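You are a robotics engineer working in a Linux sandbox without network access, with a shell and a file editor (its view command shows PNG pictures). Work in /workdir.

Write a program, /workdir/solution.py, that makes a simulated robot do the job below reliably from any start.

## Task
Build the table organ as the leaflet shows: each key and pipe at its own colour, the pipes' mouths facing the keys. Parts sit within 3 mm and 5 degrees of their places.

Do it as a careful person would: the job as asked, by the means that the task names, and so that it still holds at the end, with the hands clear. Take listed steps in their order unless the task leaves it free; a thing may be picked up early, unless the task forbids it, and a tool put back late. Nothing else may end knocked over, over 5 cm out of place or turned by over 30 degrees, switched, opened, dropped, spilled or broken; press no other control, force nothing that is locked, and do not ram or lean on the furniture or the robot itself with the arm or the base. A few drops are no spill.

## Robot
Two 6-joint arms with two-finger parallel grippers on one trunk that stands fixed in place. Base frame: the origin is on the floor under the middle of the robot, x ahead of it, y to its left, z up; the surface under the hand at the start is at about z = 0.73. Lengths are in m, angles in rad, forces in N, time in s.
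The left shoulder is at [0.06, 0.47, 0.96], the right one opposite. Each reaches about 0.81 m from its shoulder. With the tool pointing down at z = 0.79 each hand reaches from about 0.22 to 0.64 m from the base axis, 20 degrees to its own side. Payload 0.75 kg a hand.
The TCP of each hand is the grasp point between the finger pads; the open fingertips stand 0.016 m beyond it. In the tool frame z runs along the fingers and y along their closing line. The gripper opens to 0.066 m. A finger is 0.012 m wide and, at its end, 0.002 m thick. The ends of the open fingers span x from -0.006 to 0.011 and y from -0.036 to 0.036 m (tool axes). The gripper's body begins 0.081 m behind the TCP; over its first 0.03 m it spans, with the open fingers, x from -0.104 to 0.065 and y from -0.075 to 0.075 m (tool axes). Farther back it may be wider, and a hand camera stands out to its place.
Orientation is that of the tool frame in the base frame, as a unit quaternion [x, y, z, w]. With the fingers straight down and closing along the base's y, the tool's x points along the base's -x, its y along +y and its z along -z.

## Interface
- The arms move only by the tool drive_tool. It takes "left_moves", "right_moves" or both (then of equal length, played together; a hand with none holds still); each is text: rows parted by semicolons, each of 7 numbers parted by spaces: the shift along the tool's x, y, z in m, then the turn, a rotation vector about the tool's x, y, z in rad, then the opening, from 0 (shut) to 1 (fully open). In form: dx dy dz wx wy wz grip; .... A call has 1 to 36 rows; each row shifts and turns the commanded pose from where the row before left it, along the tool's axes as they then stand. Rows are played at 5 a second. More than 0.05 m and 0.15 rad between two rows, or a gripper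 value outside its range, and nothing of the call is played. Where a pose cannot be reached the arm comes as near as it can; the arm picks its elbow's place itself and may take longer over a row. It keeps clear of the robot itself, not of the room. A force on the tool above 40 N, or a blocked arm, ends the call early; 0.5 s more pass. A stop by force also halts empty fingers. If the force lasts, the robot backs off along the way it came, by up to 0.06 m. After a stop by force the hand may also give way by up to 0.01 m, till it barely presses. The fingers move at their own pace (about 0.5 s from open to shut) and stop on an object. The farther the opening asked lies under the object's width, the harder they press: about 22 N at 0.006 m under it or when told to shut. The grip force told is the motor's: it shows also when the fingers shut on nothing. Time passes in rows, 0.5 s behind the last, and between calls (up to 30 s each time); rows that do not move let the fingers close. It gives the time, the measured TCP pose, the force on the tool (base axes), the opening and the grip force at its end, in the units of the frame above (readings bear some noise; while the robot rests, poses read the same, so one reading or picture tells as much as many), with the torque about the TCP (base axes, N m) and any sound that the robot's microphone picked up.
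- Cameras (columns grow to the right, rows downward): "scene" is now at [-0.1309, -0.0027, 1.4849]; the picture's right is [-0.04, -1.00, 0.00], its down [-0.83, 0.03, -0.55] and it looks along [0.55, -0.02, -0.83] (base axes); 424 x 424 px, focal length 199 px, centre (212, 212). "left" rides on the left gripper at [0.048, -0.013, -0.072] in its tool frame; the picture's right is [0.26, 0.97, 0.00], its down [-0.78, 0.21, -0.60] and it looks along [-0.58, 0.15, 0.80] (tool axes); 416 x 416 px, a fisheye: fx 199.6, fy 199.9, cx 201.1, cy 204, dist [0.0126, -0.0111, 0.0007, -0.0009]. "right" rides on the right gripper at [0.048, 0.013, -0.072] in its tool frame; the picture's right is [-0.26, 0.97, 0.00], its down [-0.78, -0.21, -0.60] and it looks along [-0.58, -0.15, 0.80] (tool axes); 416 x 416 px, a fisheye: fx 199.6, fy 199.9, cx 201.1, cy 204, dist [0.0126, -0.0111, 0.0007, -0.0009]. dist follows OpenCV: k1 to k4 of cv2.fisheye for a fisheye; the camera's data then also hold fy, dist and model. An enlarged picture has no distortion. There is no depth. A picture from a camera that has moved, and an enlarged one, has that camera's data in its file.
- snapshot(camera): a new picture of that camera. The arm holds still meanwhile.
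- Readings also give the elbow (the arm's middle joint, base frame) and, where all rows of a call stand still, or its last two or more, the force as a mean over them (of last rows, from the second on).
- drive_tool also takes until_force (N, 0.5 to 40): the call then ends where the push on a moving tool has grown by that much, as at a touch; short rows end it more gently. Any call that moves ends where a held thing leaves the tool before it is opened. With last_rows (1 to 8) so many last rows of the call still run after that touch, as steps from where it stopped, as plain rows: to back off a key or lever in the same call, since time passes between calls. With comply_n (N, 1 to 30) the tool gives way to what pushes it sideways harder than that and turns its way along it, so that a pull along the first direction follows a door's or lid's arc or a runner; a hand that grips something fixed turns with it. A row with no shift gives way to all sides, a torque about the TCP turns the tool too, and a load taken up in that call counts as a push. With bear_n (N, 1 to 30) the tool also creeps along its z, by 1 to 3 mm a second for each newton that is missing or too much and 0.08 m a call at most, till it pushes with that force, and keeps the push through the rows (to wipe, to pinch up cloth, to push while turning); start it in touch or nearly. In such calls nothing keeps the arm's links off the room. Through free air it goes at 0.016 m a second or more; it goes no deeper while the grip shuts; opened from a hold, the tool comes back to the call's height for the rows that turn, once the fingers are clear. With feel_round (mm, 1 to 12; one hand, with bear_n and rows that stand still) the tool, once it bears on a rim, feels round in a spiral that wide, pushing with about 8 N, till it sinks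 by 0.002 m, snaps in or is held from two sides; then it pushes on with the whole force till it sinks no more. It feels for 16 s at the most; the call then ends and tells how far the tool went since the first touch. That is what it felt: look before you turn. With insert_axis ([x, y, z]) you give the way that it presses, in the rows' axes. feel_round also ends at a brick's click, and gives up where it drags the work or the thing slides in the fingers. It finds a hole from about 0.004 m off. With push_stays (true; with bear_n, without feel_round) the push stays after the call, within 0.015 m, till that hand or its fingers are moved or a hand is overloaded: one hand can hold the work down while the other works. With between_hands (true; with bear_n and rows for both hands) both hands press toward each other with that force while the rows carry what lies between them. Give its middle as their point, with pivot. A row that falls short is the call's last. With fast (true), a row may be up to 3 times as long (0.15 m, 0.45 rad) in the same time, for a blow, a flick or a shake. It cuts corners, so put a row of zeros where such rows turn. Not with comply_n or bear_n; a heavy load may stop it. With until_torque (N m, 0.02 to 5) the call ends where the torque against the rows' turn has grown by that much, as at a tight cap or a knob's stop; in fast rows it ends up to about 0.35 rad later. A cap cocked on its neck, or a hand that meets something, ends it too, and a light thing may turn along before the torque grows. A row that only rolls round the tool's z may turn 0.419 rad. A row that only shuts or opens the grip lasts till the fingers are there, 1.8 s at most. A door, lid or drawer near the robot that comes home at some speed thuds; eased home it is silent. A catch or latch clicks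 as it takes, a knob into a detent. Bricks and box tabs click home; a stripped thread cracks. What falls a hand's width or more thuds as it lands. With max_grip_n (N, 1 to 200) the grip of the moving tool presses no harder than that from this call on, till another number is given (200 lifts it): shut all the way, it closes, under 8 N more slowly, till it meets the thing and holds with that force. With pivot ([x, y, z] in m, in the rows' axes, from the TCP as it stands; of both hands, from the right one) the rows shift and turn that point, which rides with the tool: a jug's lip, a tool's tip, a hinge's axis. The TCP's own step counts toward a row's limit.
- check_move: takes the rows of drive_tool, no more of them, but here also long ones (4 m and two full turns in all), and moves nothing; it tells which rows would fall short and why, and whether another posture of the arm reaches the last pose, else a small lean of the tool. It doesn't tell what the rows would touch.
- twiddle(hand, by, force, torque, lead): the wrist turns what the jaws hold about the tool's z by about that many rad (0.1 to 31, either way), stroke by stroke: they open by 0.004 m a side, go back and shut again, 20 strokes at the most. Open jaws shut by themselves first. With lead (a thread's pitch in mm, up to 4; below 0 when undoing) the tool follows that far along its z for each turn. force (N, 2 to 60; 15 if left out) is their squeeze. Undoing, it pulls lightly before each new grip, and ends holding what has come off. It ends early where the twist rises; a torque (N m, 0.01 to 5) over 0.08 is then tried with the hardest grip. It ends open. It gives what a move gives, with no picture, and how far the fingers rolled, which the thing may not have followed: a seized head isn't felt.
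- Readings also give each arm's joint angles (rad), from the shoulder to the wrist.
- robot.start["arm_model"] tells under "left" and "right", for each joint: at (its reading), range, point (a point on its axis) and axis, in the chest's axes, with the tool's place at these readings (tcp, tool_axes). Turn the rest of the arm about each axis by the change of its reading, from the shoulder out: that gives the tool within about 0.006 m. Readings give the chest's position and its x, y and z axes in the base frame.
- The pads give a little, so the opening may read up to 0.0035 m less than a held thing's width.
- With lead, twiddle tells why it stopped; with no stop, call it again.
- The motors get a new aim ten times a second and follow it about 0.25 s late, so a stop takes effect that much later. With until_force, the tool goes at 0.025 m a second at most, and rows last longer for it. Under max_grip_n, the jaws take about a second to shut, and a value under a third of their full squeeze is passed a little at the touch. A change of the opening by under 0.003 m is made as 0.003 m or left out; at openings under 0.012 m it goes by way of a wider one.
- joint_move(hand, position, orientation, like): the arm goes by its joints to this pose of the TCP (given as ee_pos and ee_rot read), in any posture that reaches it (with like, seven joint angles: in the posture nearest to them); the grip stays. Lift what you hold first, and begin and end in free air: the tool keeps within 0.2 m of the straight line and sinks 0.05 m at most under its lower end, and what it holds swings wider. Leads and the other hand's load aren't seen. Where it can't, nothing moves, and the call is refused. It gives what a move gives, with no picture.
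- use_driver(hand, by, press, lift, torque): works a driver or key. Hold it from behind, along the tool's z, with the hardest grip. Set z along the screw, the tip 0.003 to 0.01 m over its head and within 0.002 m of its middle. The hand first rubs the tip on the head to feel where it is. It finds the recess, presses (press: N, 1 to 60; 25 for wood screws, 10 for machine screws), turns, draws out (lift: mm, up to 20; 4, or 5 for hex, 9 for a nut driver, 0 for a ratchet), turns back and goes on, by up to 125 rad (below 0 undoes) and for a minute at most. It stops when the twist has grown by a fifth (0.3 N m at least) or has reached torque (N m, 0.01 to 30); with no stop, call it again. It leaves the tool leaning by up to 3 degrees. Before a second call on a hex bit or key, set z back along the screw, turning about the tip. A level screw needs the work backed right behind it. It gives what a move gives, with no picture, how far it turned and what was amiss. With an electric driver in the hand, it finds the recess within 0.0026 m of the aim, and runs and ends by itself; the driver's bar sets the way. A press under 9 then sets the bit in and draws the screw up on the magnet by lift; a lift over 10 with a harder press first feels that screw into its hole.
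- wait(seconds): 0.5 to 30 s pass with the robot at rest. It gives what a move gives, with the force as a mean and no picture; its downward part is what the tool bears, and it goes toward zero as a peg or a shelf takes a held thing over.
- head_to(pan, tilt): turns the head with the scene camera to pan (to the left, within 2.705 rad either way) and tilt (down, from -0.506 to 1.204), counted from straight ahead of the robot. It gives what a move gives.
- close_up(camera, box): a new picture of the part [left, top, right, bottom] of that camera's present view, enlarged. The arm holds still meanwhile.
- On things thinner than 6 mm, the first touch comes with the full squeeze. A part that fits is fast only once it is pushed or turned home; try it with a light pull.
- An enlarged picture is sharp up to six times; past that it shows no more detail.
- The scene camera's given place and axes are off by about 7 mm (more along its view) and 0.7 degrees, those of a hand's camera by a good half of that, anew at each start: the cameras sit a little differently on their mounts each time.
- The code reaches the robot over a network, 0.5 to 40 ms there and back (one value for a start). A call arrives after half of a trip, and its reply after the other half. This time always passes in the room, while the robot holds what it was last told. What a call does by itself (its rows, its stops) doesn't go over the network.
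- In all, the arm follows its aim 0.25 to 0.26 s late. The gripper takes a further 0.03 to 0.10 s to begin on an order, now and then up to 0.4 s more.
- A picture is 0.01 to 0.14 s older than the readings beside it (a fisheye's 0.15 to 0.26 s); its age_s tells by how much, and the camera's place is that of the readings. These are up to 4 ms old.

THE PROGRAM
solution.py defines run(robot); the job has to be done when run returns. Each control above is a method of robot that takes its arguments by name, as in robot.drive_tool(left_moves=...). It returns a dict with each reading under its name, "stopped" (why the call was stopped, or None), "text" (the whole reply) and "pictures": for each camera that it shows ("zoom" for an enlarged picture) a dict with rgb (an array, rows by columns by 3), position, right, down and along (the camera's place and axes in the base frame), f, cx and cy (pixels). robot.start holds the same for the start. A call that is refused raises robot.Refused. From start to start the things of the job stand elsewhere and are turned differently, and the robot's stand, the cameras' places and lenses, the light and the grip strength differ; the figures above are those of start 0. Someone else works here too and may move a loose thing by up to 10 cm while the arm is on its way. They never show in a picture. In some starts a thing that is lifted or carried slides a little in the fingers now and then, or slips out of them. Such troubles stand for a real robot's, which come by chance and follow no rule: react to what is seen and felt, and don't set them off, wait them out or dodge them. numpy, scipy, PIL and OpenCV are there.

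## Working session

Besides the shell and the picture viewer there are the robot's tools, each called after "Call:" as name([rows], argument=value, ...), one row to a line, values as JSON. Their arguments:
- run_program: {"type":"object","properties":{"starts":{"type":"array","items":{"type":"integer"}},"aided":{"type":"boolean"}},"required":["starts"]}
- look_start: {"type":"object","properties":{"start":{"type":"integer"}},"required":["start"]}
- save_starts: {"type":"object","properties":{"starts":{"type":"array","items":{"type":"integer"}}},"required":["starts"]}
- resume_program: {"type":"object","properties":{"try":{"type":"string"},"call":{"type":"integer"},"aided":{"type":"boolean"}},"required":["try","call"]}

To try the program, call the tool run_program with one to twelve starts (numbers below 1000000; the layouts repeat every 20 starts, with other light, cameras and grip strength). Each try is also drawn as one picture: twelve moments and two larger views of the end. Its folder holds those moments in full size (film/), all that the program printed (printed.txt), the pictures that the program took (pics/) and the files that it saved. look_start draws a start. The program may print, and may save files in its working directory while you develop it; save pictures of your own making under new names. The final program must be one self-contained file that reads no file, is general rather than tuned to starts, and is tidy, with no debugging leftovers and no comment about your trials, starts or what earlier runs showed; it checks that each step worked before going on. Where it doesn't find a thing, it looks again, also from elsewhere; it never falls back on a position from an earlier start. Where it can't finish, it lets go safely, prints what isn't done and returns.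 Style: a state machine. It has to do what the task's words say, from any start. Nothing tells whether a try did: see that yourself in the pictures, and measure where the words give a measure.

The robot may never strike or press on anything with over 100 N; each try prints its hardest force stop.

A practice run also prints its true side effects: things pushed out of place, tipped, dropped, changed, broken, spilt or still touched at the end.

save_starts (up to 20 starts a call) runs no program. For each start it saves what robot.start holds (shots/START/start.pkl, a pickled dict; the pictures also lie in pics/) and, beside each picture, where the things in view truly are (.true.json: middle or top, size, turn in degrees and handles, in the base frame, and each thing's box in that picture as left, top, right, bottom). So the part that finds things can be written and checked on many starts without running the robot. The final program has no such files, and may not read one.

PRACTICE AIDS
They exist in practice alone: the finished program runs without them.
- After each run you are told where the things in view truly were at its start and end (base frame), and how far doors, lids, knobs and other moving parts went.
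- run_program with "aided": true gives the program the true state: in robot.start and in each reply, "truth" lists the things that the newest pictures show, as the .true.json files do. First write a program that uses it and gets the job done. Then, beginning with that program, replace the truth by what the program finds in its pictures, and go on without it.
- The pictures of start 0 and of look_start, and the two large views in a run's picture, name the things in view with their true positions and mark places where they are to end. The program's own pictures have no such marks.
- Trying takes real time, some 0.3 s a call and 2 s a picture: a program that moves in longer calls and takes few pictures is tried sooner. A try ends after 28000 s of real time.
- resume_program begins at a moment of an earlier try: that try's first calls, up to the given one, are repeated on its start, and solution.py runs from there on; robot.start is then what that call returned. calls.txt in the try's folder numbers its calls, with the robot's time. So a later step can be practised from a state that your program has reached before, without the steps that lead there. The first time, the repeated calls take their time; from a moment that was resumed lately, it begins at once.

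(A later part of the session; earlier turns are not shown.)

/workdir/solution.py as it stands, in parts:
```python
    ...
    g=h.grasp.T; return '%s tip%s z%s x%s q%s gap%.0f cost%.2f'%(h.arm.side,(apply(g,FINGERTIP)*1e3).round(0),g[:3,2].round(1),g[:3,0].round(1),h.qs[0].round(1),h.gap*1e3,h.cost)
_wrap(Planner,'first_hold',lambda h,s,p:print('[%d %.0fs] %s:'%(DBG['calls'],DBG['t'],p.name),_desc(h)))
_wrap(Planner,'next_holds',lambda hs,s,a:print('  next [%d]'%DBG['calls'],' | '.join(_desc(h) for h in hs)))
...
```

```bash
cd /workdir && sed -i "s/_wrap(Planner,'first_hold',lambda h,s,p:/_wrap(Planner,'first_hold',lambda h,s,p,*a:/" mock.py dev/debug.py && grep -n "first_hold" mock.py dev/debug.py t27.py f2.py | cut -c1-160 && cat parts/70_skills.py
```

```text
mock.py:125:_wrap(Planner,'first_hold',lambda h,s,p,*a:print('[%d] %s:'%(s.scene.robot.calls,p.name),_desc(h)))
dev/debug.py:54:_wrap(Planner,'first_hold',lambda h,s,p,*a:print('[%d %.0fs] %s:'%(DBG['calls'],DBG['t'],p.name),_desc(h)))
t27.py:5:old=Planner.first_hold
t27.py:19:Planner.first_hold=fh
f2.py:24:            h=w.planner.first_hold(p); c='L' if h.grasp.leans else '.' if any(b.arm is h.arm and b.grasp is h.grasp.square for b in B) else 'h'; worst=
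# ---------------------------------------------------------------- skills

CALIBRATION_VIEWS = 4
ALIGNED = {"key": 0.8 * MM, "bridge": 0.6 * MM, "pipe": 0.9 * MM}
MOST_STEPS = 10
EMPTY_GRIP = 0.006
CAUGHT = {"key": 0.004, "bridge": 0.004, "pipe": 0.008}
FEELS = {"key": 0, "bridge": 2, "pipe": 0}
SEATED = {"key": spread((0.6, 0.6, 0.3), (0.2, 0.3, 1.2)), "bridge": spread((0.5, 0.5, 0.3), (0.2, 0.05, 0.15)),
          "pipe": spread(0.4, (0.7, 0.7, 4))}
STUCK = {"key": spread((3, 3, 6), (8, 3, 6)), "bridge": spread((3, 3, 6), (0.2, 1.5, 1)), "pipe": spread((2, 2, 12), (2, 2, 15))}
MOST_OFF, MOST_TURNED = 2.5 * MM, 4 * DEG


def in_place(part, D):
    """Whether a part at D in the chest's frame is in its place."""
    home, points = part.home_near(D), np.vstack([part.feet, part.surface.mean(0)])
    return np.linalg.norm(apply(D, points) - apply(home, points), axis=1).max() < MOST_OFF and apart(home, D)[1] < MOST_TURNED


def leaning(part, D):
    """Whether a part at D in the chest's frame is a pipe that stands in its holes, if not quite as it should."""
    distance, angle = apart(part.homes[0], D)
    return part.kind == "pipe" and distance < CAUGHT["pipe"] and angle < 8 * DEG


class Worker:
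    """What the robot can do, each step checked by its cameras and readings."""

    def __init__(self, robot):
        self.robot = robot
        self.scene = Scene(robot)
        self.planner = Planner(self.scene)
        self.trying = None

    def shun(self):
        """Makes the grasp that was being tried less attractive, so that in time another one is chosen."""
        if self.trying:
            self.trying.cost += 2.5
        self.trying = None

    def travel(self, arm, goal):
        arm.follow(self.planner.route(arm, goal))

    def park(self, arm):
        goal = posture_for(arm.side, [pose(DOWN, np.array(PARKING) * (1, -SIDES[arm.side], 1))])[1][0]
        if np.abs(arm.q - goal).max() > 0.15:
            self.travel(arm, goal)

    def calibrate(self):
        """Finds the hand cameras' mounts, the joints' offsets and the head camera's error from views of the chest."""
        scene, chest, sights = self.scene, self.scene.chest, []
        _, before = scene.sight_chest()
        for arm in scene.arms:
            pictures = [self.robot.start["pictures"][arm.side]]
            for q in self.planner.calibration_postures(arm):
                if sum(sight[0] is arm for sight in sights) == CALIBRATION_VIEWS:
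                    break
                self.travel(arm, q)
                view = scene.hand_view(arm)
                view.cov = spread(9, 2.8)
                pictures.append(view.picture)
                fit = scene.measure(view, chest, ON_TABLE, least=0.65)
                if fit:
                    sights.append((arm, arm.read, inv(view.T) @ fit.T, fit.cov))
                    scene.fit_offsets(sights)
            scene.fit_mount(arm, pictures)
            self.park(arm)
        view, fit = scene.sight_chest()
        if apart(before.T, fit.T)[0] > 0.004 or any(sum(s[0] is arm for s in sights) < 2 for arm in scene.arms):
            raise Trouble("the chest has moved or wasn't seen well enough")
        scene.fit_offsets(sights, (view.read, inv(view.T) @ fit.T, fit.cov))

    def look_at(self, target, tilt, distance, swings=(0, -45, 45, -90, 90)):
        """A picture of a point from a hand's camera, or None if neither gets there."""
        for swing, arm in product(swings, self.scene.by_distance(target)):
            q = self.planner.viewpoint(arm, target, tilt, distance, swing=swing)
            if q is not None:
                self.park(self.scene.other(arm))
                self.travel(arm, q)
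                return self.scene.hand_view(arm)
        return None

    def look_around(self):
        """Searches with the hands' cameras for what the head's hasn't found: the stand from several sides, then the table."""
        scene = self.scene
        looks = [(np.array([x, y, TABLE]), 15, 0.25) for y in (-0.4, -0.13, 0.13, 0.4) for x in (0.33, 0.56)]
        if scene.stand.T is not None and any(p.T is None and p.kind == "pipe" for p in scene.parts):
            looks = [(apply(scene.stand.T, 0.12 * Z), 30, 0.22, [swing]) for swing in (0, -50, 50)] + looks
        for look in looks:
            view = scene.missing() and self.look_at(*look)
            if view:
                scene.search(view)

    def close_on(self, hold, part, cov, least=0.5):
        """From the stand-off, steers the fingers round a thing by sight and grips it. Gives the tool's pose on it."""
        arm, scene, grasp = hold.arm, self.scene, hold.grasp.T
        way = None
        for distance in (0.016, 0.0, 0.0, 0.0):
            view = scene.hand_view(arm)
            grasp = inv(scene.identify(view, part, cov)) @ grasp
            fit = scene.measure(view, part, cov, least=least)
            if not fit:
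                raise Gone(f"the {part.name} isn't where it was")
            scene.put(part, fit.T)
            goal = part.T @ grasp
            off = inv(arm.T) @ goal
            if way is not None and np.abs(apply(off, FINGERTIP) - FINGERTIP).max() < 1.6 * MM:
                break
            if np.abs(off[:2, 3]).max() > 0.03 or apart(arm.T, goal)[1] > 15 * DEG:
                raise Trouble(f"the {part.name} has moved")
            way = arm.way_between(backed(goal, distance), goal) if way is None else way
            part.handled = True
            arm.approach(backed(goal, distance), goal[:3, 2], way)
        before = inv(part.T) @ arm.T
        arm.grip(0)
        if not -4 * MM < arm.width - hold.grasp.width < 3.5 * MM:
            arm.grip(hold.grasp.width + hold.gap)
            raise Trouble(f"the fingers missed the {part.name}")
        return before

    def take(self, hold, part, cov, least=0.5):
        hold.arm.grasp = self.close_on(hold, part, cov, least)
        hold.arm.part, hold.arm.planned = part, hold.grasp
        part.not_at.clear()

    def check_hold(self, arm, view=None):
        """Measures how the part sits in the hand."""
        scene, part, view = self.scene, arm.part, view or self.scene.hand_view(arm)
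        if arm.width < EMPTY_GRIP:
            raise Trouble(f"the {part.name} has left the hand")
        arm.grasp = part.squared(arm.grasp)
        part.T, best = arm.T @ inv(arm.grasp), None
        scene.identify(view, part, carried(IN_HAND, inv(arm.grasp)), in_hand=True)
        for cov in (IN_HAND, SLIPPED):
            fit = scene.measure(view, part, carried(cov, inv(arm.grasp)), least=0.36, in_hand=True)
            best = fit if fit and (not best or fit.score > 1.15 * best.score) else best
            if best and best.share > 0.85:
                break
        if not best:
            raise Trouble(f"the {part.name} isn't in the hand as it should be")
        part.T, arm.grasp = best.T, inv(best.T) @ arm.T
        return best

    def reach_for(self, hold):
        arm, self.trying = hold.arm, hold.grasp
        self.park(self.scene.other(arm))
        self.travel(arm, hold.qs[1])
        arm.grip(hold.grasp.width + hold.gap)

    def pick(self, hold, part):
        arm = hold.arm
        self.reach_for(hold)
        try:
            self.take(hold, part, upright(ON_TABLE, part.T))
        except Gone:
            self.scene.rule_out(self.scene.hand_view(arm), part)
            raise
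        arm.glide(raised(arm.T, lift_for(part)), pace=0.007)
        self.check_hold(arm)

    def let_go(self, hold):
        arm = hold.arm
        arm.part = None
        arm.grip(arm.width + hold.gap)
        arm.glide(backed(arm.T, hold.stand_off), pace=0.01)

    def pull_chest(self, start, end):
        """Slides the chest over the table."""
        arm, chest = start.arm, self.scene.chest
        self.reach_for(start)
        grasp = self.close_on(start, chest, ON_TABLE)
        arm.glide(end.T @ inv(start.T) @ arm.T, pace=0.004)
        self.scene.put(chest, levelled(arm.T @ inv(grasp), TABLE + CHEST_HEIGHT * MM))
        self.let_go(end)

    def hand_over(self, giving, taking):
        giver, taker, part, self.trying = giving.arm, taking.arm, giving.arm.part, taking.grasp
        self.travel(giver, giving.qs[0])
        self.check_hold(giver)
        taker.grip(taking.grasp.width + taking.gap)
        self.travel(taker, taker.solve(backed(part.T @ taking.grasp.T, taking.stand_off), taking.qs[1]))
        self.take(taking, part, spread(3, 2))
        self.let_go(giving)
        self.check_hold(taker)
        self.park(giver)

    def sight_over_chest(self, arm):
        """The held part's pose in the chest's frame, from the hand's camera and the head's."""
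        scene, part, chest = self.scene, arm.part, self.scene.chest
        above, far = scene.sight_chest(apply(part.T, part.surface))
        scene.put(chest, levelled(far.T, TABLE + CHEST_HEIGHT * MM))
        scene.identify(above, part, HAND_ERROR)
        view = scene.hand_view(arm)
        held, near = self.check_hold(arm, view), scene.measure(view, chest, JUST_SEEN)
        D = inv(near.T if near else chest.T) @ held.T
        cov = held.cov + FIT_FLOOR + (carried(near.cov, D) if near else carried(HAND_ERROR, inv(view.T) @ held.T))
        unseen = np.linalg.inv(held.info + np.linalg.inv(carried(SLIPPED, inv(arm.grasp))))
        second = scene.measure(above, part, 2 * cov + unseen + spread(0.7, 0.2), far.T @ D, in_hand=True)
        if second and second.surprise < 30:
            info = widened(second.info, carried(far.cov, D) + FIT_FLOOR)
            xi = np.linalg.solve(np.linalg.inv(cov) + info, info @ to_twist(inv(far.T @ D) @ second.T))
            D, part.T = D @ from_twist(xi), part.T @ from_twist(held.cov @ np.linalg.solve(cov, xi))
            arm.grasp = inv(part.T) @ arm.T
        return D

    def place(self, hold):
        """Lines the held part up over its place, sets it in and lets go."""
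        arm, part, chest, self.trying = hold.arm, hold.arm.part, self.scene.chest, hold.arm.planned
        home = inv(chest.T) @ hold.T

        def tool_for(D, height):
            return part.T @ inv(D) @ raised(home, height) @ arm.grasp

        self.park(self.scene.other(arm))
        self.travel(arm, hold.qs[2])
        way = arm.way_between(raised(hold.T @ arm.grasp, part.depth + 0.005), hold.T @ arm.grasp)
        for step in range(MOST_STEPS):
            D = self.sight_over_chest(arm)
            if apart(home, D)[1] > 25 * DEG:
                raise Trouble(f"the {part.name} is held the wrong way round")
            miss = apply(D, part.feet) - apply(home, part.feet)
            aligned = np.abs(miss[:, :2]).max() < ALIGNED[part.kind] * (1 + step / MOST_STEPS)
            if step and aligned and miss[:, 2].max() < part.depth + 0.008:
                break
            arm.approach(tool_for(D, part.depth + (0.005 if step else 0.009)), -Z, way)
        else:
            raise Trouble(f"the {part.name} can't be lined up")
        arm.glide(tool_for(D, -0.002), pace=0.003, way=way)
        for feels_left in range(FEELS[part.kind], -1, -1):
            D = self.sight_over_chest(arm)
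            if (apply(D, part.feet) - apply(home, part.feet))[:, 2].max() < CAUGHT[part.kind]:
                break
            if not feels_left:
                raise Trouble(f"the {part.name} doesn't go in")
            arm.feel_in()
        self.let_go(hold)
        part.T = chest.T @ D

    def straighten(self, hold, pipe):
        """Grips a pipe that leans in its holes, sets it upright and lets go."""
        arm = hold.arm
        self.reach_for(hold)
        self.take(hold, pipe, ON_TABLE, least=0.33)
        for moves_left in range(3, -1, -1):
            D = self.sight_over_chest(arm)
            if not leaning(pipe, D):
                raise Trouble(f"the {pipe.name} has to be set in anew")
            if not moves_left or in_place(pipe, D) and tilt_of(D) < 0.5 * DEG:
                break
            arm.glide(pipe.T @ inv(D) @ raised(pipe.homes[0], -0.001) @ arm.grasp, pace=0.002)
        self.let_go(hold)
        pipe.T = self.scene.chest.T @ D

    def set_down(self, arm, keep_clear):
        """Puts the held part on a free spot of the table."""
        part = arm.part
        self.park(self.scene.other(arm))
        hold = self.planner.resting_place(arm, keep_clear)
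        self.travel(arm, hold.qs[2])
        arm.step(hold.qs[2])
        arm.glide(raised(hold.T, -0.002) @ arm.grasp, pace=0.005)
        self.let_go(hold)
        part.T = hold.T

    def let_down(self, arm):
        """Lowers the held part onto whatever is under it and lets go."""
        obstacles, points, drop = self.scene.obstacles(arm, arm.part), arm.points(), 0.0
        while obstacles.clearance(apply(raised(arm.T, -drop), points)) > 0.003 and arm.nearby(raised(arm.T, -drop - 0.003), arm.q):
            drop += 0.003
        arm.glide(raised(arm.T, -drop), pace=0.005)
        arm.part = None
        self.withdraw(arm)

    def withdraw(self, arm):
        """Takes a hand clear of whatever it is near: straight up with a load, else straight back."""
        if self.scene.obstacles(arm, arm.part).clearance(apply(arm.T, arm.points())) > 0.025:
            return
        if not arm.part:
            arm.grip(max(arm.opening, arm.width + RELEASE_GAPS[-1]))
        goals = [raised(arm.T, share * (arm.part.depth + 0.012)) if arm.part else backed(arm.T, share * 0.04) for share in (1, 0.6, 0.3)]
        for goal in [goal for goal in goals if arm.nearby(goal, arm.q)][:1]:
            arm.glide(goal, pace=0.005)

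    def near_view(self, part):
        view = self.look_at(apply(part.T, part.surface).mean(0), 25, 0.2)
        if not view:
            raise Trouble(f"no hand's camera gets to the {part.name}")
        return view

    def find_on_chest(self, view, part):
        """The pose in the chest's frame of a part that was set into its place, if the view shows it there or stuck near it."""
        scene = self.scene
        base = scene.measure(view, scene.chest, ON_TABLE)
        if not base:
            return None
        scene.identify(view, part, ON_TABLE)
        home = part.home_near(inv(scene.chest.T) @ part.T)
        if apart(scene.chest.T @ home, part.T)[1] > 45 * DEG:
            return inv(scene.chest.T) @ part.T
        seated, stuck = (scene.measure(view, part, cov[part.kind] + carried(base.cov, home), base.T @ home, 0.6, in_hand=True)
                         for cov in (SEATED, STUCK))
        fit = seated if seated and (not stuck or stuck.score < 1.25 * seated.score) else stuck
        return inv(base.T) @ fit.T if fit else None
```

```bash
cd /workdir && cat parts/50_scene.py
```

```text
# ---------------------------------------------------------------- what is where

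HEAD_TILT = 0.9
DECK = Boxes.of(((-0.3, -0.7, 0.772), (0.176, 0.7, 0.835)))
DECK_SHADOW = 0.235
TABLE_REACH = (0.95, 0.72)
FIXTURES = Boxes.of(((-1, -2, 0), (2, 2, TABLE)), ((-0.2, -0.07, 0), (-0.06, 0.07, 1.38)), ((-0.22, -0.12, 1.38), (-0.03, 0.12, 1.6)),
                    ((-0.02, 0.39, 0), (0.13, 0.55, 0.96)), ((-0.02, -0.55, 0), (0.13, -0.39, 0.96)))
ANY_PIPE = Boxes.of(((-0.018, -0.018, 0), (0.018, 0.018, PIPE_HEIGHTS[0] * MM)))
ON_TABLE = spread((4, 4, 0.5), (0.3, 0.3, 3))
IN_HAND = spread((1.5, 0.6, 1.5), (0.45, 2.5, 0.45))
SLIPPED = spread((7, 1, 7), (0.7, 12, 0.7))
JUST_SEEN = spread(0.5, 0.1)
HAND_ERROR = spread(2.5, 0.6)
FIT_FLOOR = spread(0.12, 0.05)
ROUGHLY = spread((8, 8, 0.5), (0.3, 0.3, 8))
ASKEW = spread(7, 10)
LEAST_SHARE = 0.12
WOODS = ("oak", "pine")
TWIN_DOUBT = 1.12, 6


class Astray(Trouble):
    """The chest has to be found anew."""


class Gone(Trouble):
    """A hand's camera doesn't show the thing that it reaches for."""


def upright(cov, T):
    """A spread along the base's axes, expressed in the frame of a thing at T."""
    return carried(cov, pose(T[:3, :3]))


def grounded(view, thing, T):
    """If T is nearly a resting pose: that pose, on the camera's ray through the thing. A picture tells little about depth."""
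    for rest in thing.rests + thing.falls:
        floor = T @ inv(rest.T)
        if tilt_of(floor) < 4 * DEG and abs(floor[2, 3] - TABLE) < 0.009:
            ray = apply(T, thing.surface.mean(0)) - view.T[:3, 3]
            return levelled(shift(*ray * (TABLE - floor[2, 3]) / ray[2]) @ floor, TABLE) @ rest.T
    return T


def likeliest(view, thing, groups):
    """The two poses of each group that agree best with a picture, the best first."""
    cover = DECK.moved(inv(view.T))
    scored = [sorted(((rough_score(view, thing.shape, inv(view.T) @ T, cover), T) for T in group), key=lambda g: -g[0]) for group in groups]
    return [T for score, T in sorted((g for group in scored for g in group[:2]), key=lambda g: -g[0]) if score > 0.12]


def guesses(view, rests, level, ignore):
    """For each patch of a thing's paint in the picture, the resting poses that put the thing there."""
    for rest in rests:
        mark = apply(rest.T, rest.mark)
        for pixels in view.blobs(rest.paint, ignore[rest.paint in WOODS], 15 if rest.paint == "oak" else 1):
            points = view.on_level(pixels[::1 + len(pixels) // 600], level + mark[2])[:, :2]
            middle, (sizes, axes) = points.mean(0), np.linalg.eigh(np.cov(points.T))
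            if not 0.5 < np.sqrt(12 * sizes[1]) / rest.length < 1.6 or (np.abs(middle) > TABLE_REACH).any():
                continue
            if rest.axis is None:
                toward = view.T[:2, 3] - middle
                yaws = np.arctan2(toward[0], -toward[1]) + np.arange(-60, 61, 15) * DEG
            else:
                axis = rest.T[:3, :3] @ rest.axis
                yaws = np.arctan2(axes[1, 1], axes[0, 1]) - np.arctan2(axis[1], axis[0]) + np.array([0, np.pi])
            slips = [(-back, 0) for back in ((0, 4, 8, 12) if points[:, 0].min() < DECK_SHADOW else (0,))]
            if rest.paint == "oak":
                yaws, slips = yaws[0] + np.arange(-15, 16, 5) * DEG, list(product(range(-16, 33, 8), range(-20, 21, 10)))
            yield [flat(*middle + np.array(slip) * MM, level, yaw) @ shift(*-mark[:2]) @ rest.T for yaw in yaws for slip in slips]


class Scene:
    """The robot's picture of the table, and the cameras that keep it true."""

    def __init__(self, robot):
        self.robot = robot
        self.arms = [Arm(robot, side) for side in SIDES]
        self.chest, self.stand, self.parts = make_chest(), make_stand(), make_parts()
        self.clutter = Boxes.of(((0.25, -0.7, TABLE), (0.9, 0.7, 0.96)))
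        self.white = {name: white_of(picture["rgb"]) for name, picture in robot.start["pictures"].items()}
        self.head, self.head_error, self.calibrated = None, np.eye(4), False

    def fit_mount(self, arm, pictures):
        """Finds how a hand's camera sits from the fingers' silhouette, which is what is dark in all its pictures."""
        light = np.max([picture["rgb"] for picture in pictures], 0) / self.white[arm.side]
        view, T = View({**pictures[0], "rgb": np.interp(light, (0.42, 1), (0.22, 1))}, 1), inv(CAMERA_MOUNTS[arm.side])
        fit = locate(view, finger_outline(arm.width), T, carried(spread((2.3, 2.3, 5), 0.25), T), Boxes(), tries=4)
        if fit.share > 0.7:
            arm.mount = inv(fit.T)

    def fit_offsets(self, sights, head_sight=None):
        """Fits the joints' offsets, the head camera's error and the chest's pose to views of the chest."""
        start = levelled(self.chest.T, TABLE + CHEST_HEIGHT * MM)
        prior = np.r_[np.tile((0.014, 0.018, 0.018, 0.035, 0.035, 0.035), 2), 0.005, 0.005, 0.008, [0.007] * 3, 0.03, 0.03, 0.05]

        def misfit(camera, chest, seen, cov):
            return np.linalg.solve(np.linalg.cholesky(cov + FIT_FLOOR), to_twist(inv(camera @ seen) @ chest))

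        def residuals(x):
            chest, out = start @ flat(x[18], x[19], 0, x[20]), [x / prior]
            for arm, q, seen, cov in sights:
                camera = tool_at(arm.side, q + x[:12].reshape(2, 6)[self.arms.index(arm)]) @ arm.mount
                out.append(misfit(camera, chest, seen, cov + carried(spread(1.1, 0.3), seen)))
            if head_sight:
                out.append(misfit(head_sight[0] @ from_twist(x[12:18]), chest, *head_sight[1:]))
            return np.concatenate(out)

        x = np.zeros(21)
        for loss in ("linear", "soft_l1"):
            x = least_squares(residuals, x, x_scale=prior, loss=loss, f_scale=2.5, ftol=1e-4).x
        for arm, offset in zip(self.arms, x[:12].reshape(2, 6)):
            arm.offset = offset
        if head_sight:
            self.head_error, self.calibrated = from_twist(x[12:18]), True
            self.chest.T = start @ flat(x[18], x[19], 0, x[20])

    def other(self, arm):
        return self.arms[arm is self.arms[0]]

    def by_distance(self, point):
        """The arms, the one nearer to a point first."""
        return sorted(self.arms, key=lambda arm: np.linalg.norm(point - shoulder_of(arm.side)))

    def solids(self, *but):
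        """The boxes of all known things, both arms and the robot's deck."""
        return sum((t.boxes() for t in [self.chest, self.stand] + self.parts + self.arms if t not in but), DECK)

    def obstacles(self, *but):
        """Also the clutter, and the places where a missing part may be: the stand's open holes, and where it seemed to be."""
        unseen = any(p.kind == "pipe" and p.T is None and not p.handled for p in self.parts)
        hidden = [ANY_PIPE.moved(self.stand.T @ shift(*hole)) for hole in self.open_holes()] if unseen else []
        hidden += [part.shape.boxes.moved(T) for part in self.parts if part.T is None for T in part.not_at]
        return sum(hidden, FIXTURES + self.clutter + self.solids(*but))

    def open_holes(self):
        """The holes of the stand in which no known pipe is."""
        known = [part.T[:3, 3] for part in self.parts if part.kind == "pipe" and part.T is not None]
        holes = STAND_HOLES if self.stand.T is not None else []
        return [hole for hole in holes if all(np.linalg.norm(apply(self.stand.T, hole) - foot) > 0.025 for foot in known)]

    def put(self, thing, T):
        """Records a pose. What is seated on the chest goes with it."""
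        thing.T = T
        for part in self.riders(thing):
            part.T = None if T is None else T @ part.seat

    def hand_view(self, arm):
        arm.settle()
        view = View(self.robot.snapshot(camera=arm.side)["pictures"][arm.side], self.white[arm.side])
        view.T, view.cov = arm.T @ arm.mount, HAND_ERROR
        return view

    def aim_head(self):
        self.robot.head_to(pan=0.0, tilt=HEAD_TILT)
        self.robot.wait(seconds=0.5)
        self.head = View(self.robot.snapshot(camera="scene")["pictures"]["scene"], self.white["scene"])

    def head_picture(self, box):
        for arm in self.arms:
            arm.settle()
        return self.robot.close_up(camera="scene", box=[int(v) for v in box])["pictures"]["zoom"]

    def from_head(self, picture):
        view = View(picture, self.white["scene"])
        view.T, view.cov = view.read @ self.head_error, spread(1.5, 0.15) if self.calibrated else view.cov
        return view

    def head_view(self, points):
        """An enlarged picture of the head camera that shows the points."""
        uv = self.head.project(apply(inv(self.head.read @ self.head_error), points))
        size = int(np.clip(np.ptp(uv, axis=0).max() + 10, 70, 300))
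        corner = np.clip((uv.min(0) + uv.max(0) - size) / 2, 0, self.head.image.shape[0] - size).astype(int)
        return self.from_head(self.head_picture([*corner, *corner + size]))

    def sight_chest(self, *more):
        """A view of the head camera that shows the chest and some more points, and the chest's fit in it."""
        view = self.head_view(np.vstack([apply(self.chest.T, self.chest.surface), *more]))
        fit = self.measure(view, self.chest, ON_TABLE)
        if not fit:
            raise Astray("the chest isn't where it was")
        return view, fit

    def overview(self):
        """The whole table in three enlarged pictures side by side."""
        size = min(int(0.64 * self.head.focal[0]), self.head.image.shape[1] // 3)
        left, top = np.round(self.head.centre - (1.5 * size, 0.48 * size))
        tiles = [self.head_picture([left + k * size, top, left + (k + 1) * size, top + size]) for k in range(3)]
        return self.from_head({**tiles[0], "rgb": np.hstack([tile["rgb"] for tile in tiles])})

    def riders(self, thing):
        return [part for part in self.parts if part.seat is not None and thing is self.chest]

    def shape_of(self, thing):
        """The chest is seen with what is seated on it, and the pipe rack adds to its edges."""
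        shape = thing.shape
        for part in self.riders(thing):
            shape = shape.joined(part.shape, part.seat, part.name == "pipe rack")
        return shape

    def cover(self, view, thing):
        """What else may hide a thing from a camera, in that camera's frame."""
        cover = self.solids(thing, *self.riders(thing)).moved(inv(view.T))
        return cover.only(cover.distances(np.zeros(3)) > 0.014)

    def measure(self, view, thing, cov, T=None, least=0.5, in_hand=False):
        """Fits a thing that is expected at T (else where it was last seen). The fit's pose is in the base frame."""
        seen_at = inv(view.T) @ (thing.T if T is None else T)
        cov = cov if in_hand else cov + carried(view.cov, seen_at)
        fit = locate(view, self.shape_of(thing), seen_at, cov, self.cover(view, thing))
        fit.T = view.T @ fit.T
        return fit if fit.share >= least and fit.found >= 20 else None

    def identify(self, view, thing, cov, in_hand=False):
        """Takes an unsure thing to be turned as that twin which a view favours. Gives the turn."""
        turns = [np.eye(4)] + thing.twins
        if not thing.unsure or not thing.twins:
            return turns[0]
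        fits = [self.measure(view, thing, carried(cov, turn), thing.T @ turn, in_hand=in_hand) for turn in turns]
        scores = [fit.score if fit else 0 for fit in fits]
        turn = turns[np.argmax([np.polyval(TWIN_DOUBT, scores[0])] + scores[1:])]
        thing.T = thing.T @ turn
        for arm in self.arms:
            if arm.part is thing:
                arm.grasp = inv(turn) @ arm.grasp
        return turn

    def showing(self, view, thing):
        """How many points of a thing's outline a camera should see."""
        line = Outline(view, self.shape_of(thing), inv(view.T) @ thing.T, self.cover(view, thing))
        return (line.inner != line.outer).sum()

    def in_sight(self, view, thing):
        return self.showing(view, thing) > 35

    def in_holes(self, view, thing):
        """For each hole of the stand over which a pipe's band or lip shows, the poses of that pipe in it."""
        rest = thing.rests[0]
        for hole in self.open_holes() if rest.axis is None else ():
            poses = (flat(*apply(self.stand.T, hole), yaw) for yaw in np.arange(0, 360, 15) * DEG)
            yield [T for T in poses if (view.T[:3, 3] - T[:3, 3]) @ T[:3, 1] < 0.05
                   and any(view.shows(rest.paint, apply(T, mark), 0.012) for mark in (rest.mark, np.r_[rest.mark[:2], LIP_HEIGHT]))]

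    def credible(self, thing, fit, askew):
        """Whether a fit rests on edges of all directions, isn't ruled out and, if askew, has something to lean on."""
        points = apply(fit.T, thing.surface)
        return (fit.least_share > LEAST_SHARE
                and all(np.abs(thing.extent(fit.T) - thing.extent(T)).max() > 0.008 for T in thing.not_at)
                and (not askew or DECK.clearance(points) > -0.004 and self.solids(thing, *self.arms).clearance(points) < 0.01))

    def find(self, view, thing, fallen=False):
        """Searches a whole picture for a thing as it is laid out on the table, or else as it may have fallen."""
        robot = view.behind(DECK.grown(0.008) + self.arms[0].boxes() + self.arms[1].boxes())
        ignore = robot, robot | view.behind(sum((p.boxes() for p in self.parts if p.kind != "key"), Boxes()).grown(0.002))
        ways = [(self.in_holes(view, thing), ROUGHLY), (guesses(view, thing.rests, TABLE, ignore), ROUGHLY)]
        if fallen and thing.falls:
            ways += [(guesses(view, thing.falls, TABLE, ignore), ROUGHLY + spread(1, 2))]
            ways += [([[self.chest.T @ home for home in thing.homes]] if self.chest.T is not None else [], ASKEW)]
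            ways += [(guesses(view, thing.rests + thing.falls, TABLE + level * MM, ignore), ASKEW) for level in (10, 40, CHEST_HEIGHT + 8)]
        best = None
        for groups, cov in ways:
            for T in likeliest(view, thing, groups)[:4]:
                fit = self.measure(view, thing, upright(cov, T), T)
                if fit and (best is None or fit.share > best.share + 0.03) and self.credible(thing, fit, cov is ASKEW):
                    best = fit
                if best and best.share > (0.88 if fallen else 0.75):
                    return best
        return best

    def loose(self):
        """The things that stand by themselves, in the order in which they hide each other."""
        parts = [p for p in self.parts if p.seat is None and all(arm.part is not p for arm in self.arms)]
        return [self.chest] + sorted(parts, key=lambda p: p.kind == "pipe" and p.surface[:, 2].max()) + [self.stand]

    def missing(self):
        return [thing for thing in self.loose() if thing.T is None]

    def check(self, view):
        """Forgets the poses of loose things that the view shows to be gone."""
        for thing in self.loose():
            if thing.T is not None and self.in_sight(view, thing):
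                fit = self.measure(view, thing, upright(ON_TABLE, thing.T))
                self.put(thing, grounded(view, thing, fit.T) if fit else None)

    def search(self, view):
        """Looks for the things whose poses aren't known: twice, as one that is found helps to find the next."""
        for thing in self.missing():
            fit = self.find(view, thing)
            if fit and fit.share > 0.75:
                self.discover(view, thing, fit)
        for thing in self.missing():
            fit = self.find(view, thing, fallen=thing.handled)
            if fit:
                self.discover(view, thing, fit)

    def discover(self, view, thing, fit):
        self.put(thing, grounded(view, thing, fit.T))
        thing.unsure = thing.handled

    def rule_out(self, view, thing):
        """Forgets a pose at which a thing can't be taken, and searches a picture for another."""
        thing.not_at.append(thing.T)
        thing.T = None
        self.search(view)

    def mark_clutter(self, view):
        """Whatever else shows at the back of the table (the leaflet, say) counts as a tall obstacle."""
        light = view.tones[..., 2]
        marked = (cv2.morphologyEx(light, cv2.MORPH_BLACKHAT, np.ones((7, 7))) > 0.13) | (np.abs(view.tones[..., 0]) > 0.25)
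        marked &= ~view.behind(self.solids().grown(0.012))
        feet = view.on_level(np.argwhere(marked)[:, ::-1], TABLE)
        feet = feet[(feet[:, 0] > 0.5) & (feet[:, 0] < 0.85) & (np.abs(feet[:, 1]) < 0.6)]
        self.clutter = Boxes()
        for y in np.arange(-0.6, 0.6, 0.03):
            xs = np.sort(feet[(feet[:, 1] >= y) & (feet[:, 1] < y + 0.03), 0])
            if len(xs) > 12:
                self.clutter += Boxes.of(*[((xs[4] + back, y, TABLE), (xs[4] + 0.15, y + 0.03, TABLE + top))
                                           for back, top in ((0, 0.08), (0.015, 0.16), (0.03, 0.26))])
```

```bash
cd /workdir && cat parts/60_planning.py
```

```text
# ---------------------------------------------------------------- planning

STAND_OFFS = (0.05, 0.08)
HOVER = 0.022
PICK_GAPS = (0.016, 0.011, 0.007)
RELEASE_GAPS = (0.014, 0.009, 0.005)
SWAP_GAP = 0.014
SWAP_COST = 1.1
BODIES_APART = 0.15
DETOUR_COST = 3.0
NO_WAY = (np.inf, None, [])
KEEP_BONUS = 0.5
UPWARD_EXITS = [(0, 0, 0.05), (-0.04, 0, 0.17)]
SIDEWAYS_EXITS = [(0.08, 0, 0.03), (-0.08, 0, 0.03), (0, 0.08, 0.03), (0, -0.08, 0.03)]
LEAST_OUTREACH = 0.09
PARKING = (0.25, 0.62, 1.12)
FREE_TABLE = ((0.27, -0.55), (0.72, 0.55))
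EASY_ENOUGH = 2.2
PULLS = np.arange(0.02, 0.25, 0.02)
PULL_SPARE = 0.03
WALL_GAP = 0.007
CHEST_GYRATION = 0.15


def strain(q):
    """How awkward a posture is: a stretched elbow, a straight wrist, a joint near its limit."""
    tight = np.maximum(0, np.maximum(q - HIGHEST, LOWEST - q) + 0.2)
    return 5 * max(0, 0.95 - q[2]) ** 2 + 12 * max(0, 0.55 - abs(q[4])) ** 2 + 8 * (tight ** 2).sum()


def posture_for(side, poses, slack=0.0):
    """The least strained joint angles for a row of nearby poses, with their strain; or None."""
    best = None
    rows = [postures(side, poses[0])]
    if not any(allowed(q, slack * RESERVE) for q in rows[0]):
        return None
    rows += [postures(side, T) for T in poses[1:]]
    for qs in zip(*rows):
        if all(allowed(q, slack * RESERVE) and abs(q[4]) > 0.25 - 0.1 * slack and np.abs(q - qs[0]).max() < 0.8 + slack / 2
               and outreach(q) > LEAST_OUTREACH for q in qs):
            cost = max(strain(q) for q in qs)
            if best is None or cost < best[0]:
                best = cost, qs
    return best


def backed(T, distance):
    return T @ shift(z=-distance)


class Hold:
    """An arm's grasp of a part that is at the pose T. Postures: at the part, backed off from it, and raised with it."""

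    def __init__(self, arm, grasp, T, qs=(), gap=SWAP_GAP, stand_off=STAND_OFFS[0], cost=0.0):
        self.arm, self.grasp, self.T, self.qs = arm, grasp, T, qs
        self.gap, self.stand_off, self.cost = gap, stand_off, cost


def holds(arms, grasps, T, obstacles, gaps, lift, slack=0.0):
    """The ways in which the arms can hold a part at T, come and go, and raise it by lift. slack is the share of the margins given up."""
    found, keep = [], 1 - slack
    for grasp in grasps:
        tool = T @ grasp.T
        able = [arm for arm in arms if any(allowed(q, slack * RESERVE) for q in postures(arm.side, tool))]
        fingers = finger_points(grasp.width + gaps[0])
        stand_off = able and next((d for d in STAND_OFFS if obstacles.clearance(apply(backed(tool, d), fingers), 0.01) > 0.007 * keep), 0)
        if not stand_off:
            continue
        leeways = [obstacles.clearance(apply(tool, finger_track(grasp.width + gap, stand_off)), min(gap / 2, 0.005)) for gap in gaps]
        widest = int(np.argmax(leeways))
        for arm in able if leeways[widest] > (0.4 - 2 * slack) * MM else ():
            best = posture_for(arm.side, [tool, backed(tool, stand_off), raised(tool, lift)], slack)
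            room = best and min(arm_room(arm.side, q, HAND_POINTS, obstacles, 0.025) for q in best[1])
            if best and room > 0.006 * keep:
                tightness = (1 - room / 0.025) ** 2 + 2 * (1 - leeways[widest] / 0.005) ** 2 + 0.1 * widest + 10 * (stand_off - STAND_OFFS[0])
                found.append(Hold(arm, grasp, T, best[1], gaps[widest], stand_off, best[0] + tightness + grasp.cost / 2))
    return sorted(found, key=lambda h: h.cost)


def careful(found, pipes):
    """Holds, the best first. A pipe that the fingers brush stays leaning, so it costs much to come near one."""
    for hold in found:
        fingers = np.vstack([finger_points(hold.grasp.width + gap) for gap in (0, hold.gap)])
        hold.cost += 16 * (1 - max(0, pipes.clearance(apply(hold.T @ hold.grasp.T, fingers), 0.0075)) / 0.0075) ** 2
    return sorted(found, key=lambda h: h.cost)


def room_between(given, taken):
    """The clearance of two hands on one part, also as each of them comes or goes."""
    relative = inv(given.T) @ taken.T
    closed = HAND_BODY.grown(0.012) + finger_boxes(given.width + SWAP_GAP)
    points = np.vstack([finger_points(taken.width + SWAP_GAP), HAND_POINTS])
    return min(closed.clearance(apply(T, points), 0.03) for T in (relative, backed(relative, 0.03), shift(z=0.03) @ relative))


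def can_meet(given, taken):
    return np.linalg.norm(given.body - taken.body) > BODIES_APART and room_between(given, taken) > 0.014


def built(parts, chest_T):
    """The solids of parts in their places."""
    return sum((part.shape.boxes.moved(chest_T @ part.homes[0]) for part in parts), Boxes())


def lift_for(part):
    return 0.055 if part.kind == "pipe" else 0.045


def trailed(T, handle, step):
    """The pose of the chest at T after a point of it has been drawn by step over the table."""
    for _ in range(8):
        lever = T[:3, :3] @ handle
        turn = np.cross(lever, step / 8)[2] / (lever @ lever + CHEST_GYRATION ** 2)
        T = shift(*step / 8) @ T @ flat(*handle, turn) @ shift(*-handle)
    return T


class Planner:
    """Chooses grasps, hand-overs and paths."""

    def __init__(self, scene):
        self.scene = scene
        self.rng = np.random.default_rng(1)
        self.lenses = {side: View(scene.robot.start["pictures"][side], scene.white[side]) for side in SIDES}

    def still(self, *but):
        return self.scene.obstacles(*self.scene.arms, *but)

    def pipes(self, *but):
        return sum((p.boxes() for p in self.scene.parts if p.kind == "pipe" and p not in but), Boxes())

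    def picks(self, part, *but, T=None):
        T = part.T if T is None else T
        grasps = part.grasps + (part.spare if tilt_of(T) > 30 * DEG else [])
        return careful(holds(self.scene.arms, grasps, T, self.still(part, *but), PICK_GAPS, lift_for(part)), self.pipes(part, *but))

    def lying_in(self, room, *but):
        """The loose parts that reach into some boxes."""
        return [p for p in self.scene.loose()[1:-1] if p not in but and p.T is not None and room.clearance(apply(p.T, p.surface)) < 0.015]

    def places(self, part, arms, grasps, slack=0.0, more_pipes=Boxes()):
        obstacles = self.still(part) + more_pipes
        found = [hold for home in part.homes for hold in
                 holds(arms, grasps, self.scene.chest.T @ home, obstacles, RELEASE_GAPS, part.depth + HOVER, slack)]
        for hold in found:
            hold.cost += np.log1p((self.blur(part, hold) / MM) ** 2)
        return careful(found, self.pipes(part) + more_pipes)

    def first_pipe(self, pipes):
        """Which of some pipes to set in first: the first of the order that is easiest as a whole."""
        scene = self.scene

        @cache
        def effort(pipe, before):
            near = scene.by_distance(pipe.T[:3, 3])[0]
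            places = self.places(pipe, scene.arms, pipe.square, more_pipes=built(before, scene.chest.T))
            neighbours = sum(apart(p.homes[0], pipe.homes[0])[0] < 0.04 for p in scene.parts if p in before or p.seat is not None)
            return min((hold.cost + SWAP_COST * (hold.arm is not near) for hold in places), default=100) + 1.5 * (neighbours > 1)

        return min(permutations(pipes), key=lambda order: sum(effort(p, frozenset(order[:k])) ** 2 for k, p in enumerate(order)))[0]

    def blur(self, part, hold):
        """How badly the hand's camera can tell where the held part's feet are on the chest."""
        side, chest = hold.arm.side, self.scene.chest
        tool = inv(CAMERA_MOUNTS[side])
        held = tool @ inv(hold.grasp.T)
        base = held @ inv(raised(hold.T, part.depth)) @ chest.T
        fingers = finger_boxes(hold.grasp.width).moved(tool)
        cov = 0
        for shape, T, prior, cover in ((part.shape, held, carried(IN_HAND, inv(hold.grasp.T)), fingers),
                                       (self.scene.shape_of(chest), base, carried(HAND_ERROR, base), fingers + part.shape.boxes.moved(held))):
            line = Outline(self.lenses[side], shape, T, cover, spacing=9.0)
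            J = edge_jacobian(self.lenses[side], line, T) * np.sqrt(line.weight * (line.inner != line.outer))[:, None]
            cov += carried(np.linalg.inv(J.T @ J + np.linalg.inv(prior)), inv(T) @ held)
        return max(np.sqrt(np.trace(carried(cov, shift(*foot))[:2, :2])) for foot in part.feet)

    def swap(self, part, giver, given, taker, taken):
        """Where two arms can hold a part at once with these grasps: the giver's and the taker's Hold, or None."""
        if not can_meet(given, taken):
            return None
        middle = (given.T[:3, 3] + taken.T[:3, 3]) / 2
        inward = [np.array([0.3, 0.8 * SIDES[arm.side], -0.5]) for arm in (giver, taker)]
        facing = Rotation.align_vectors(inward + [X], [given.T[:3, 2], taken.T[:3, 2], given.T[:3, 0]], (1, 1, 0.01))[0]
        obstacles, found = self.still(part), []
        for _ in range(60):
            R = (Rotation.from_rotvec(self.rng.normal(0, (0.3, 0.7, 0.3))) * facing).as_matrix()
            T = pose(R, self.rng.uniform((0.32, -0.12, 0.93), (0.45, 0.12, 1.12)) - R @ middle)
            both = [posture_for(arm.side, [T @ g.T, backed(T @ g.T, 0.06)]) for arm, g in ((giver, given), (taker, taken))]
            if None not in both:
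                found.append((both[0][0] + both[1][0] + 3 * (apply(T, middle)[2] - 0.93), T, both[0][1], both[1][1]))
        for cost, T, mine, theirs in sorted(found, key=lambda f: f[0])[:12]:
            limbs = arm_boxes(giver.side, mine[0], given.width).only(slice(-2, None)) + HAND_BODY.grown(-0.005).moved(T @ given.T)
            if (obstacles.clearance(apply(T, part.surface)) > 0.035
                    and all(arm_room(giver.side, q, HAND_POINTS, obstacles, 0.04) > 0.035 for q in mine)
                    and all(arm_room(taker.side, q, HAND_POINTS, obstacles + limbs, 0.04) > 0.035 for q in theirs)):
                cost += 1 - room_between(given, taken) / 0.03 + taken.cost / 2
                return Hold(giver, given, T, mine, cost=cost / 2), Hold(taker, taken, T, theirs)
        return None

    def swap_toward(self, part, starts, ends):
        """The cheapest way from a start to an end on the other arm: its cost, the start and the hand-over; or None."""
        pairs = [(a.cost + b.cost, a, b) for a in starts for b in ends if a.arm is not b.arm]
        best = None
        for cost, a, b in sorted(pairs, key=lambda pair: pair[0]):
            if best and cost + SWAP_COST > best[0] - 0.5:
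                break
            meeting = self.swap(part, a.arm, a.grasp, b.arm, b.grasp)
            if meeting and (best is None or cost + SWAP_COST + meeting[0].cost < best[0]):
                best = cost + SWAP_COST + meeting[0].cost, a, meeting
        return best

    def round_trip(self, part, start, ends):
        """Like swap_toward, by way of the other hand, for the ends on the same arm as the start."""
        arm, helper = start.arm, self.scene.other(start.arm)
        ends, grasps = [end for end in ends if end.arm is arm][:12], part.square + (part.spare if part.kind == "pipe" else [])
        vias = [Hold(helper, grasp, part.T, cost=grasp.cost / 4) for grasp in grasps if can_meet(start.grasp, grasp)]
        for _ in range(4):
            back = self.swap_toward(part, vias, ends)
            if not back:
                break
            meeting = self.swap(part, arm, start.grasp, helper, back[1].grasp)
            if meeting:
                return start.cost + back[0] + meeting[0].cost + SWAP_COST, start, meeting
            vias.remove(back[1])
        return None

    def cheapest(self, part, starts, ends, best):
        """The cost, the start and the first hand-over of a way to one of the ends that beats the best one so far; else that one."""
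        if ends and best[0] > starts[0].cost + ends[0].cost + SWAP_COST:
            best = min(best, self.swap_toward(part, starts, ends) or NO_WAY, key=lambda way: way[0])
        if ends and best[0] > starts[0].cost + ends[0].cost + 2 * SWAP_COST + 1:
            best = min(best, self.round_trip(part, starts[0], ends) or NO_WAY, key=lambda way: way[0])
        return best

    def best_start(self, part, picks, places):
        """The square pick from which a part gets to one of the places most easily, or None."""
        square = [pick for pick in picks if not pick.grasp.leans]
        direct = [(a.cost + b.cost, a, [b]) for a in square for b in places if a.arm is b.arm and a.grasp is b.grasp]
        return self.cheapest(part, square, places, min(direct + [NO_WAY], key=lambda way: way[0]))[1] if square else None

    def first_hold(self, part, picks):
        """How to pick a part up. If no good grasp leads to its place, it is taken as it comes, to be laid down anew."""
        places = self.places(part, self.scene.arms, part.square)
        if not places:
            raise Trouble(f"no hand can reach the place of the {part.name}")
        easiest = next((pick for pick in picks if not pick.grasp.leans), None)
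        if not easiest or easiest.cost > picks[0].cost + 2 * SWAP_COST:
            return picks[0]
        start = self.best_start(part, picks, places)
        return start if start and start.cost < easiest.cost + DETOUR_COST else easiest

    def next_holds(self, arm):
        """For a held part: its Hold at its place, or the two Holds of a hand-over (perhaps the first of two), or none."""
        part = arm.part
        now = Hold(arm, Grasp(arm.grasp, arm.width, arm.planned.cost), part.T)
        direct = [(hold.cost - KEEP_BONUS, now, [hold]) for hold in self.places(part, [arm], [now.grasp], slack=0.5)]
        best = (direct + [NO_WAY])[0]
        return (best if best[0] < SWAP_COST else self.cheapest(part, [now], self.places(part, self.scene.arms, part.square), best))[2]

    def free_spots(self, arm, part, grasp, keep_clear):
        """Holds that set a part down between level fingers, as near to a way of resting as the grasp allows."""
        obstacles = self.still(part) + keep_clear
        others, eye = obstacles.only(slice(1, None)), inv(self.scene.head.T)
        cover = self.scene.solids(part, *self.scene.arms).moved(eye)
        ways = [(part.falls, lean) for lean in (0, 25, 50)] if part.kind == "pipe" else [(part.rests, 0), (part.falls, 0)]
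        for rests, lean in ways:
            found = []
            for _ in range(8000):
                if len(found) == 40:
                    break
                yaw, spin = self.rng.uniform(-np.pi, np.pi, 2)
                R = Rz(yaw) @ Rx(lean * DEG) @ Rz(spin) @ rests[self.rng.integers(len(rests))].T[:3, :3]
                T = pose(R, (*self.rng.uniform(*FREE_TABLE), TABLE - (part.surface @ R[2]).min()))
                points = apply(T, part.surface)
                on_table = (points[:, :2] > FREE_TABLE[0]).all() and (points[:, :2] < FREE_TABLE[1]).all()
                if (on_table and abs(R[2] @ grasp.T[:3, 1]) < 0.3 and others.clearance(points) > 0.015
                        and cover.hide(apply(eye, points)).mean() < 0.1):
                    found += holds([arm], [grasp], T, obstacles, PICK_GAPS[:1], lift_for(part))
            if found:
                return sorted(found, key=lambda h: h.cost + apart(h.T, part.T)[0] - 30 * others.clearance(apply(h.T, part.surface)))
        return []

    def resting_place(self, arm, keep_clear):
        """A Hold that sets the held part down, if possible so that it can be taken to its place from there."""
        part = arm.part
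        spots = self.free_spots(arm, part, Grasp(arm.grasp, arm.width), keep_clear)
        if not spots:
            raise Trouble(f"there is no room to put the {part.name} down")
        places = self.places(part, self.scene.arms, part.square)
        hopeful = (spot for spot in spots[:20] if places and self.best_start(part, self.picks(part, T=spot.T), places))
        return next(hopeful, spots[0])

    def aside_hold(self, part, keep_clear):
        """How to pick a part up so that it can be set down elsewhere."""
        picks = self.picks(part)
        options = [(pick.cost + spot.cost + 10 * tilt_of(spot.T), pick)
                   for arm in self.scene.arms for pick in [p for p in picks if p.arm is arm][:3]
                   for spot in self.free_spots(arm, part, pick.grasp.square, keep_clear)[:1]]
        if not options:
            raise Trouble(f"the {part.name} can't be moved out of the way")
        return min(options, key=lambda option: option[0])[1]

    def within_reach(self, chest_T):
        """Whether the parts still to come can be set in with the chest at chest_T. Worked out by taking the organ apart."""
        scene, rest = self.scene, list(self.scene.parts)
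        fixed = self.still(scene.chest, *rest) + scene.chest.shape.boxes.moved(chest_T)

        def easy(part):
            others = [p for p in rest if p is not part]
            around = fixed + built(others, chest_T) + self.pipes(*rest)
            pipes = built([p for p in others if p.kind == "pipe"], chest_T)
            return any(hold.cost < EASY_ENOUGH for home in part.homes for grasp in part.square for hold in
                       careful(holds(scene.arms, [grasp], chest_T @ home, around, RELEASE_GAPS, part.depth + HOVER), pipes))

        while rest:
            last = next((p for p in rest[::-1] if p.step == rest[-1].step and (p.seat is not None or easy(p))), None)
            if not last:
                return False
            rest.remove(last)
        return True

    def wall_holds(self, arms, grasps, T):
        sunk = self.scene.chest.shape.boxes.moved(raised(T, -0.012))
        return holds(arms, grasps, T, self.still(*self.scene.loose()[:-1]) + sunk, (WALL_GAP,), 0.0)

    def pull(self):
        """The chest's Holds at both ends of the shortest pull that brings all places within reach, or else nearest; or None."""
        scene, chest = self.scene, self.scene.chest
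        fixed, rim = self.still(chest, *scene.parts), chest.surface[np.abs(chest.surface[:, 2] + 0.02) < 0.015]
        starts, best = self.wall_holds(scene.arms, wall_grasps(), chest.T), None
        for distance in PULLS:
            options = []
            for start, swing in product(starts, (0, -20, 20)):
                handle, line = apply(start.grasp.T, FINGERTIP), Rz(swing * DEG) @ -X
                goal = trailed(chest.T, handle, (distance + PULL_SPARE) * line)
                points = apply(goal, rim)
                if points[:, 0].min() > DECK_SHADOW and fixed.clearance(points) > 0.012:
                    options += [(start.cost + end.cost + abs(swing) / 40, start, end, trailed(chest.T, handle, distance * line))
                                for end in self.wall_holds([start.arm], [start.grasp], goal) if np.abs(end.qs[0] - start.qs[0]).max() < 1.3]
            for cost, start, end, T in sorted(options, key=lambda option: option[0])[:12]:
                if self.within_reach(T):
                    return start, end
                farthest = apply(T, rim)[:, 0].max() + 0.02 * cost + 0.1 * distance
                if best is None or farthest < best[0]:
                    best = farthest, start, end
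        return best and best[1:]

    def route(self, arm, goal, widening=0.12):
        """Joint angles by which an arm and its load get to goal with a berth that widens away from both ends."""
        obstacles, points, start = self.scene.obstacles(arm, arm.part), arm.points(), arm.q
        ends = [(q, arm_room(arm.side, q, points, obstacles, 0.04)) for q in (start, goal)]
        least_outreach = min(LEAST_OUTREACH, outreach(start)) - 0.01
        lever = np.linalg.norm(points + HAND * Z, axis=1).max()
        sweep = np.array([0.4 + lever, 0.4 + lever, FOREARM + lever, lever, lever, np.linalg.norm(points[:, :2], axis=1).max()])

        def length(path):
            return (np.abs(np.diff(path, axis=0)) @ sweep).sum()

        def spare(q):
            needed = min(0.03, *(min(room, 0.6 * room) + widening * length([q, end]) - 1e-4 for end, room in ends))
            return min(arm_room(arm.side, q, points, obstacles, 0.055) - needed, outreach(q) - least_outreach)

        def free(a, b):
            if any(spare(a + t * (b - a)) < 0 for t in (1, 0.5, 0.25, 0.75)):
                return False
            t = 0.0
            while t < 1 and (room := spare(a + t * (b - a))) >= 0:
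                t += (room + 0.008) / (length([a, b]) + 1e-6)
            return t >= 1

        def exits(q):
            T, chest = tool_at(arm.side, q), self.scene.chest.T
            steps = UPWARD_EXITS + [Rz(0 if chest is None else yaw_of(chest)) @ step for step in SIDEWAYS_EXITS]
            poses = [backed(T, 0.07), raised(backed(T, 0.05), 0.08)] + [shift(*step) @ T for step in steps]
            vias = [v for P in poses for v in postures(arm.side, P) if allowed(v, RESERVE / 2) and np.abs(v - q).max() < 1.2]
            return [[]] + [[v] for v in vias if abs(v[4]) > STRAIGHT_WRIST and free(q, v)]

        if ends[1][1] < -0.004:
            raise Trouble(f"something is where the {arm.side} arm is to go")
        if free(start, goal):
            return [goal]
        outs, ins = [[start] + e for e in exits(start)], [e + [goal] for e in exits(goal)]
        for a, b in sorted(((a, b) for a in outs for b in ins), key=lambda p: length(p[0] + p[1])):
            if free(a[-1], b[0]):
                return a[1:] + b
        for attempt in range(150):
            via = start + self.rng.uniform(0.1, 0.9, 6) * (goal - start) + self.rng.normal(0, 0.15 + attempt / 200, 6)
            via = partway(start, np.clip(via - (0, 0.3, 0, 0, 0, 0), LOWEST + (0, 0, 0.5, 0, 0, 0), HIGHEST), 1)
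            a = next((a for a in outs[::-1] if free(a[-1], via)), None)
            b = a and next((b for b in ins[::-1] if free(via, b[0])), None)
            if b:
                return a[1:] + [via] + b
        if widening > 0.01:
            return self.route(arm, goal, widening / 4)
        raise Trouble(f"the {arm.side} arm finds no free way")

    def viewpoint(self, arm, target, tilt, distance, roll=0, swing=0):
        """A free posture from which a hand's camera sees a point beside the fingers, or None."""
        heading = np.arctan2(*(target - shoulder_of(arm.side))[1::-1]) + swing * DEG
        obstacles = self.scene.obstacles(arm)
        for more_tilt, farther in ((0, 0), (12, 0), (0, 0.05), (12, 0.05), (24, 0.05), (12, 0.11), (24, 0.11), (36, 0.11)):
            R = Rz(heading) @ Ry(-(tilt + more_tilt) * DEG) @ DOWN @ Rz(roll * DEG)
            eye = target - (distance + farther) * R @ (-0.3, 0, 0.95)
            best = posture_for(arm.side, [pose(R, eye - R @ arm.mount[:3, 3])])
            if best and arm_room(arm.side, best[1][0], arm.points(), obstacles, 0.05) > 0.045:
                return best[1][0]
        return None

    def calibration_postures(self, arm):
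        """Postures from which a hand's camera sees much of the chest, each unlike the ones before it."""
        chest, view, found = self.scene.chest, copy(self.lenses[arm.side]), []
        for x, tilt, roll, swing in product((-0.09, 0, 0.09), (10, 35), (0, 75, 150, -80), (-30, 0, 30)):
            q = self.viewpoint(arm, apply(chest.T, x * X), tilt, 0.19, roll, swing)
            if q is not None:
                view.T = tool_at(arm.side, q) @ arm.mount
                found.append((q, self.scene.showing(view, chest) * np.exp(-2 * strain(q))))
        chosen = []
        while found and len(chosen) < 8:
            novelty = [min((np.linalg.norm((q - c) * (2, 2, 2, 1, 1.5, 0.35)) for c in chosen), default=1) for q, _ in found]
            chosen.append(found.pop(np.argmax(np.multiply(novelty, [worth for _, worth in found])))[0])
        return chosen
```

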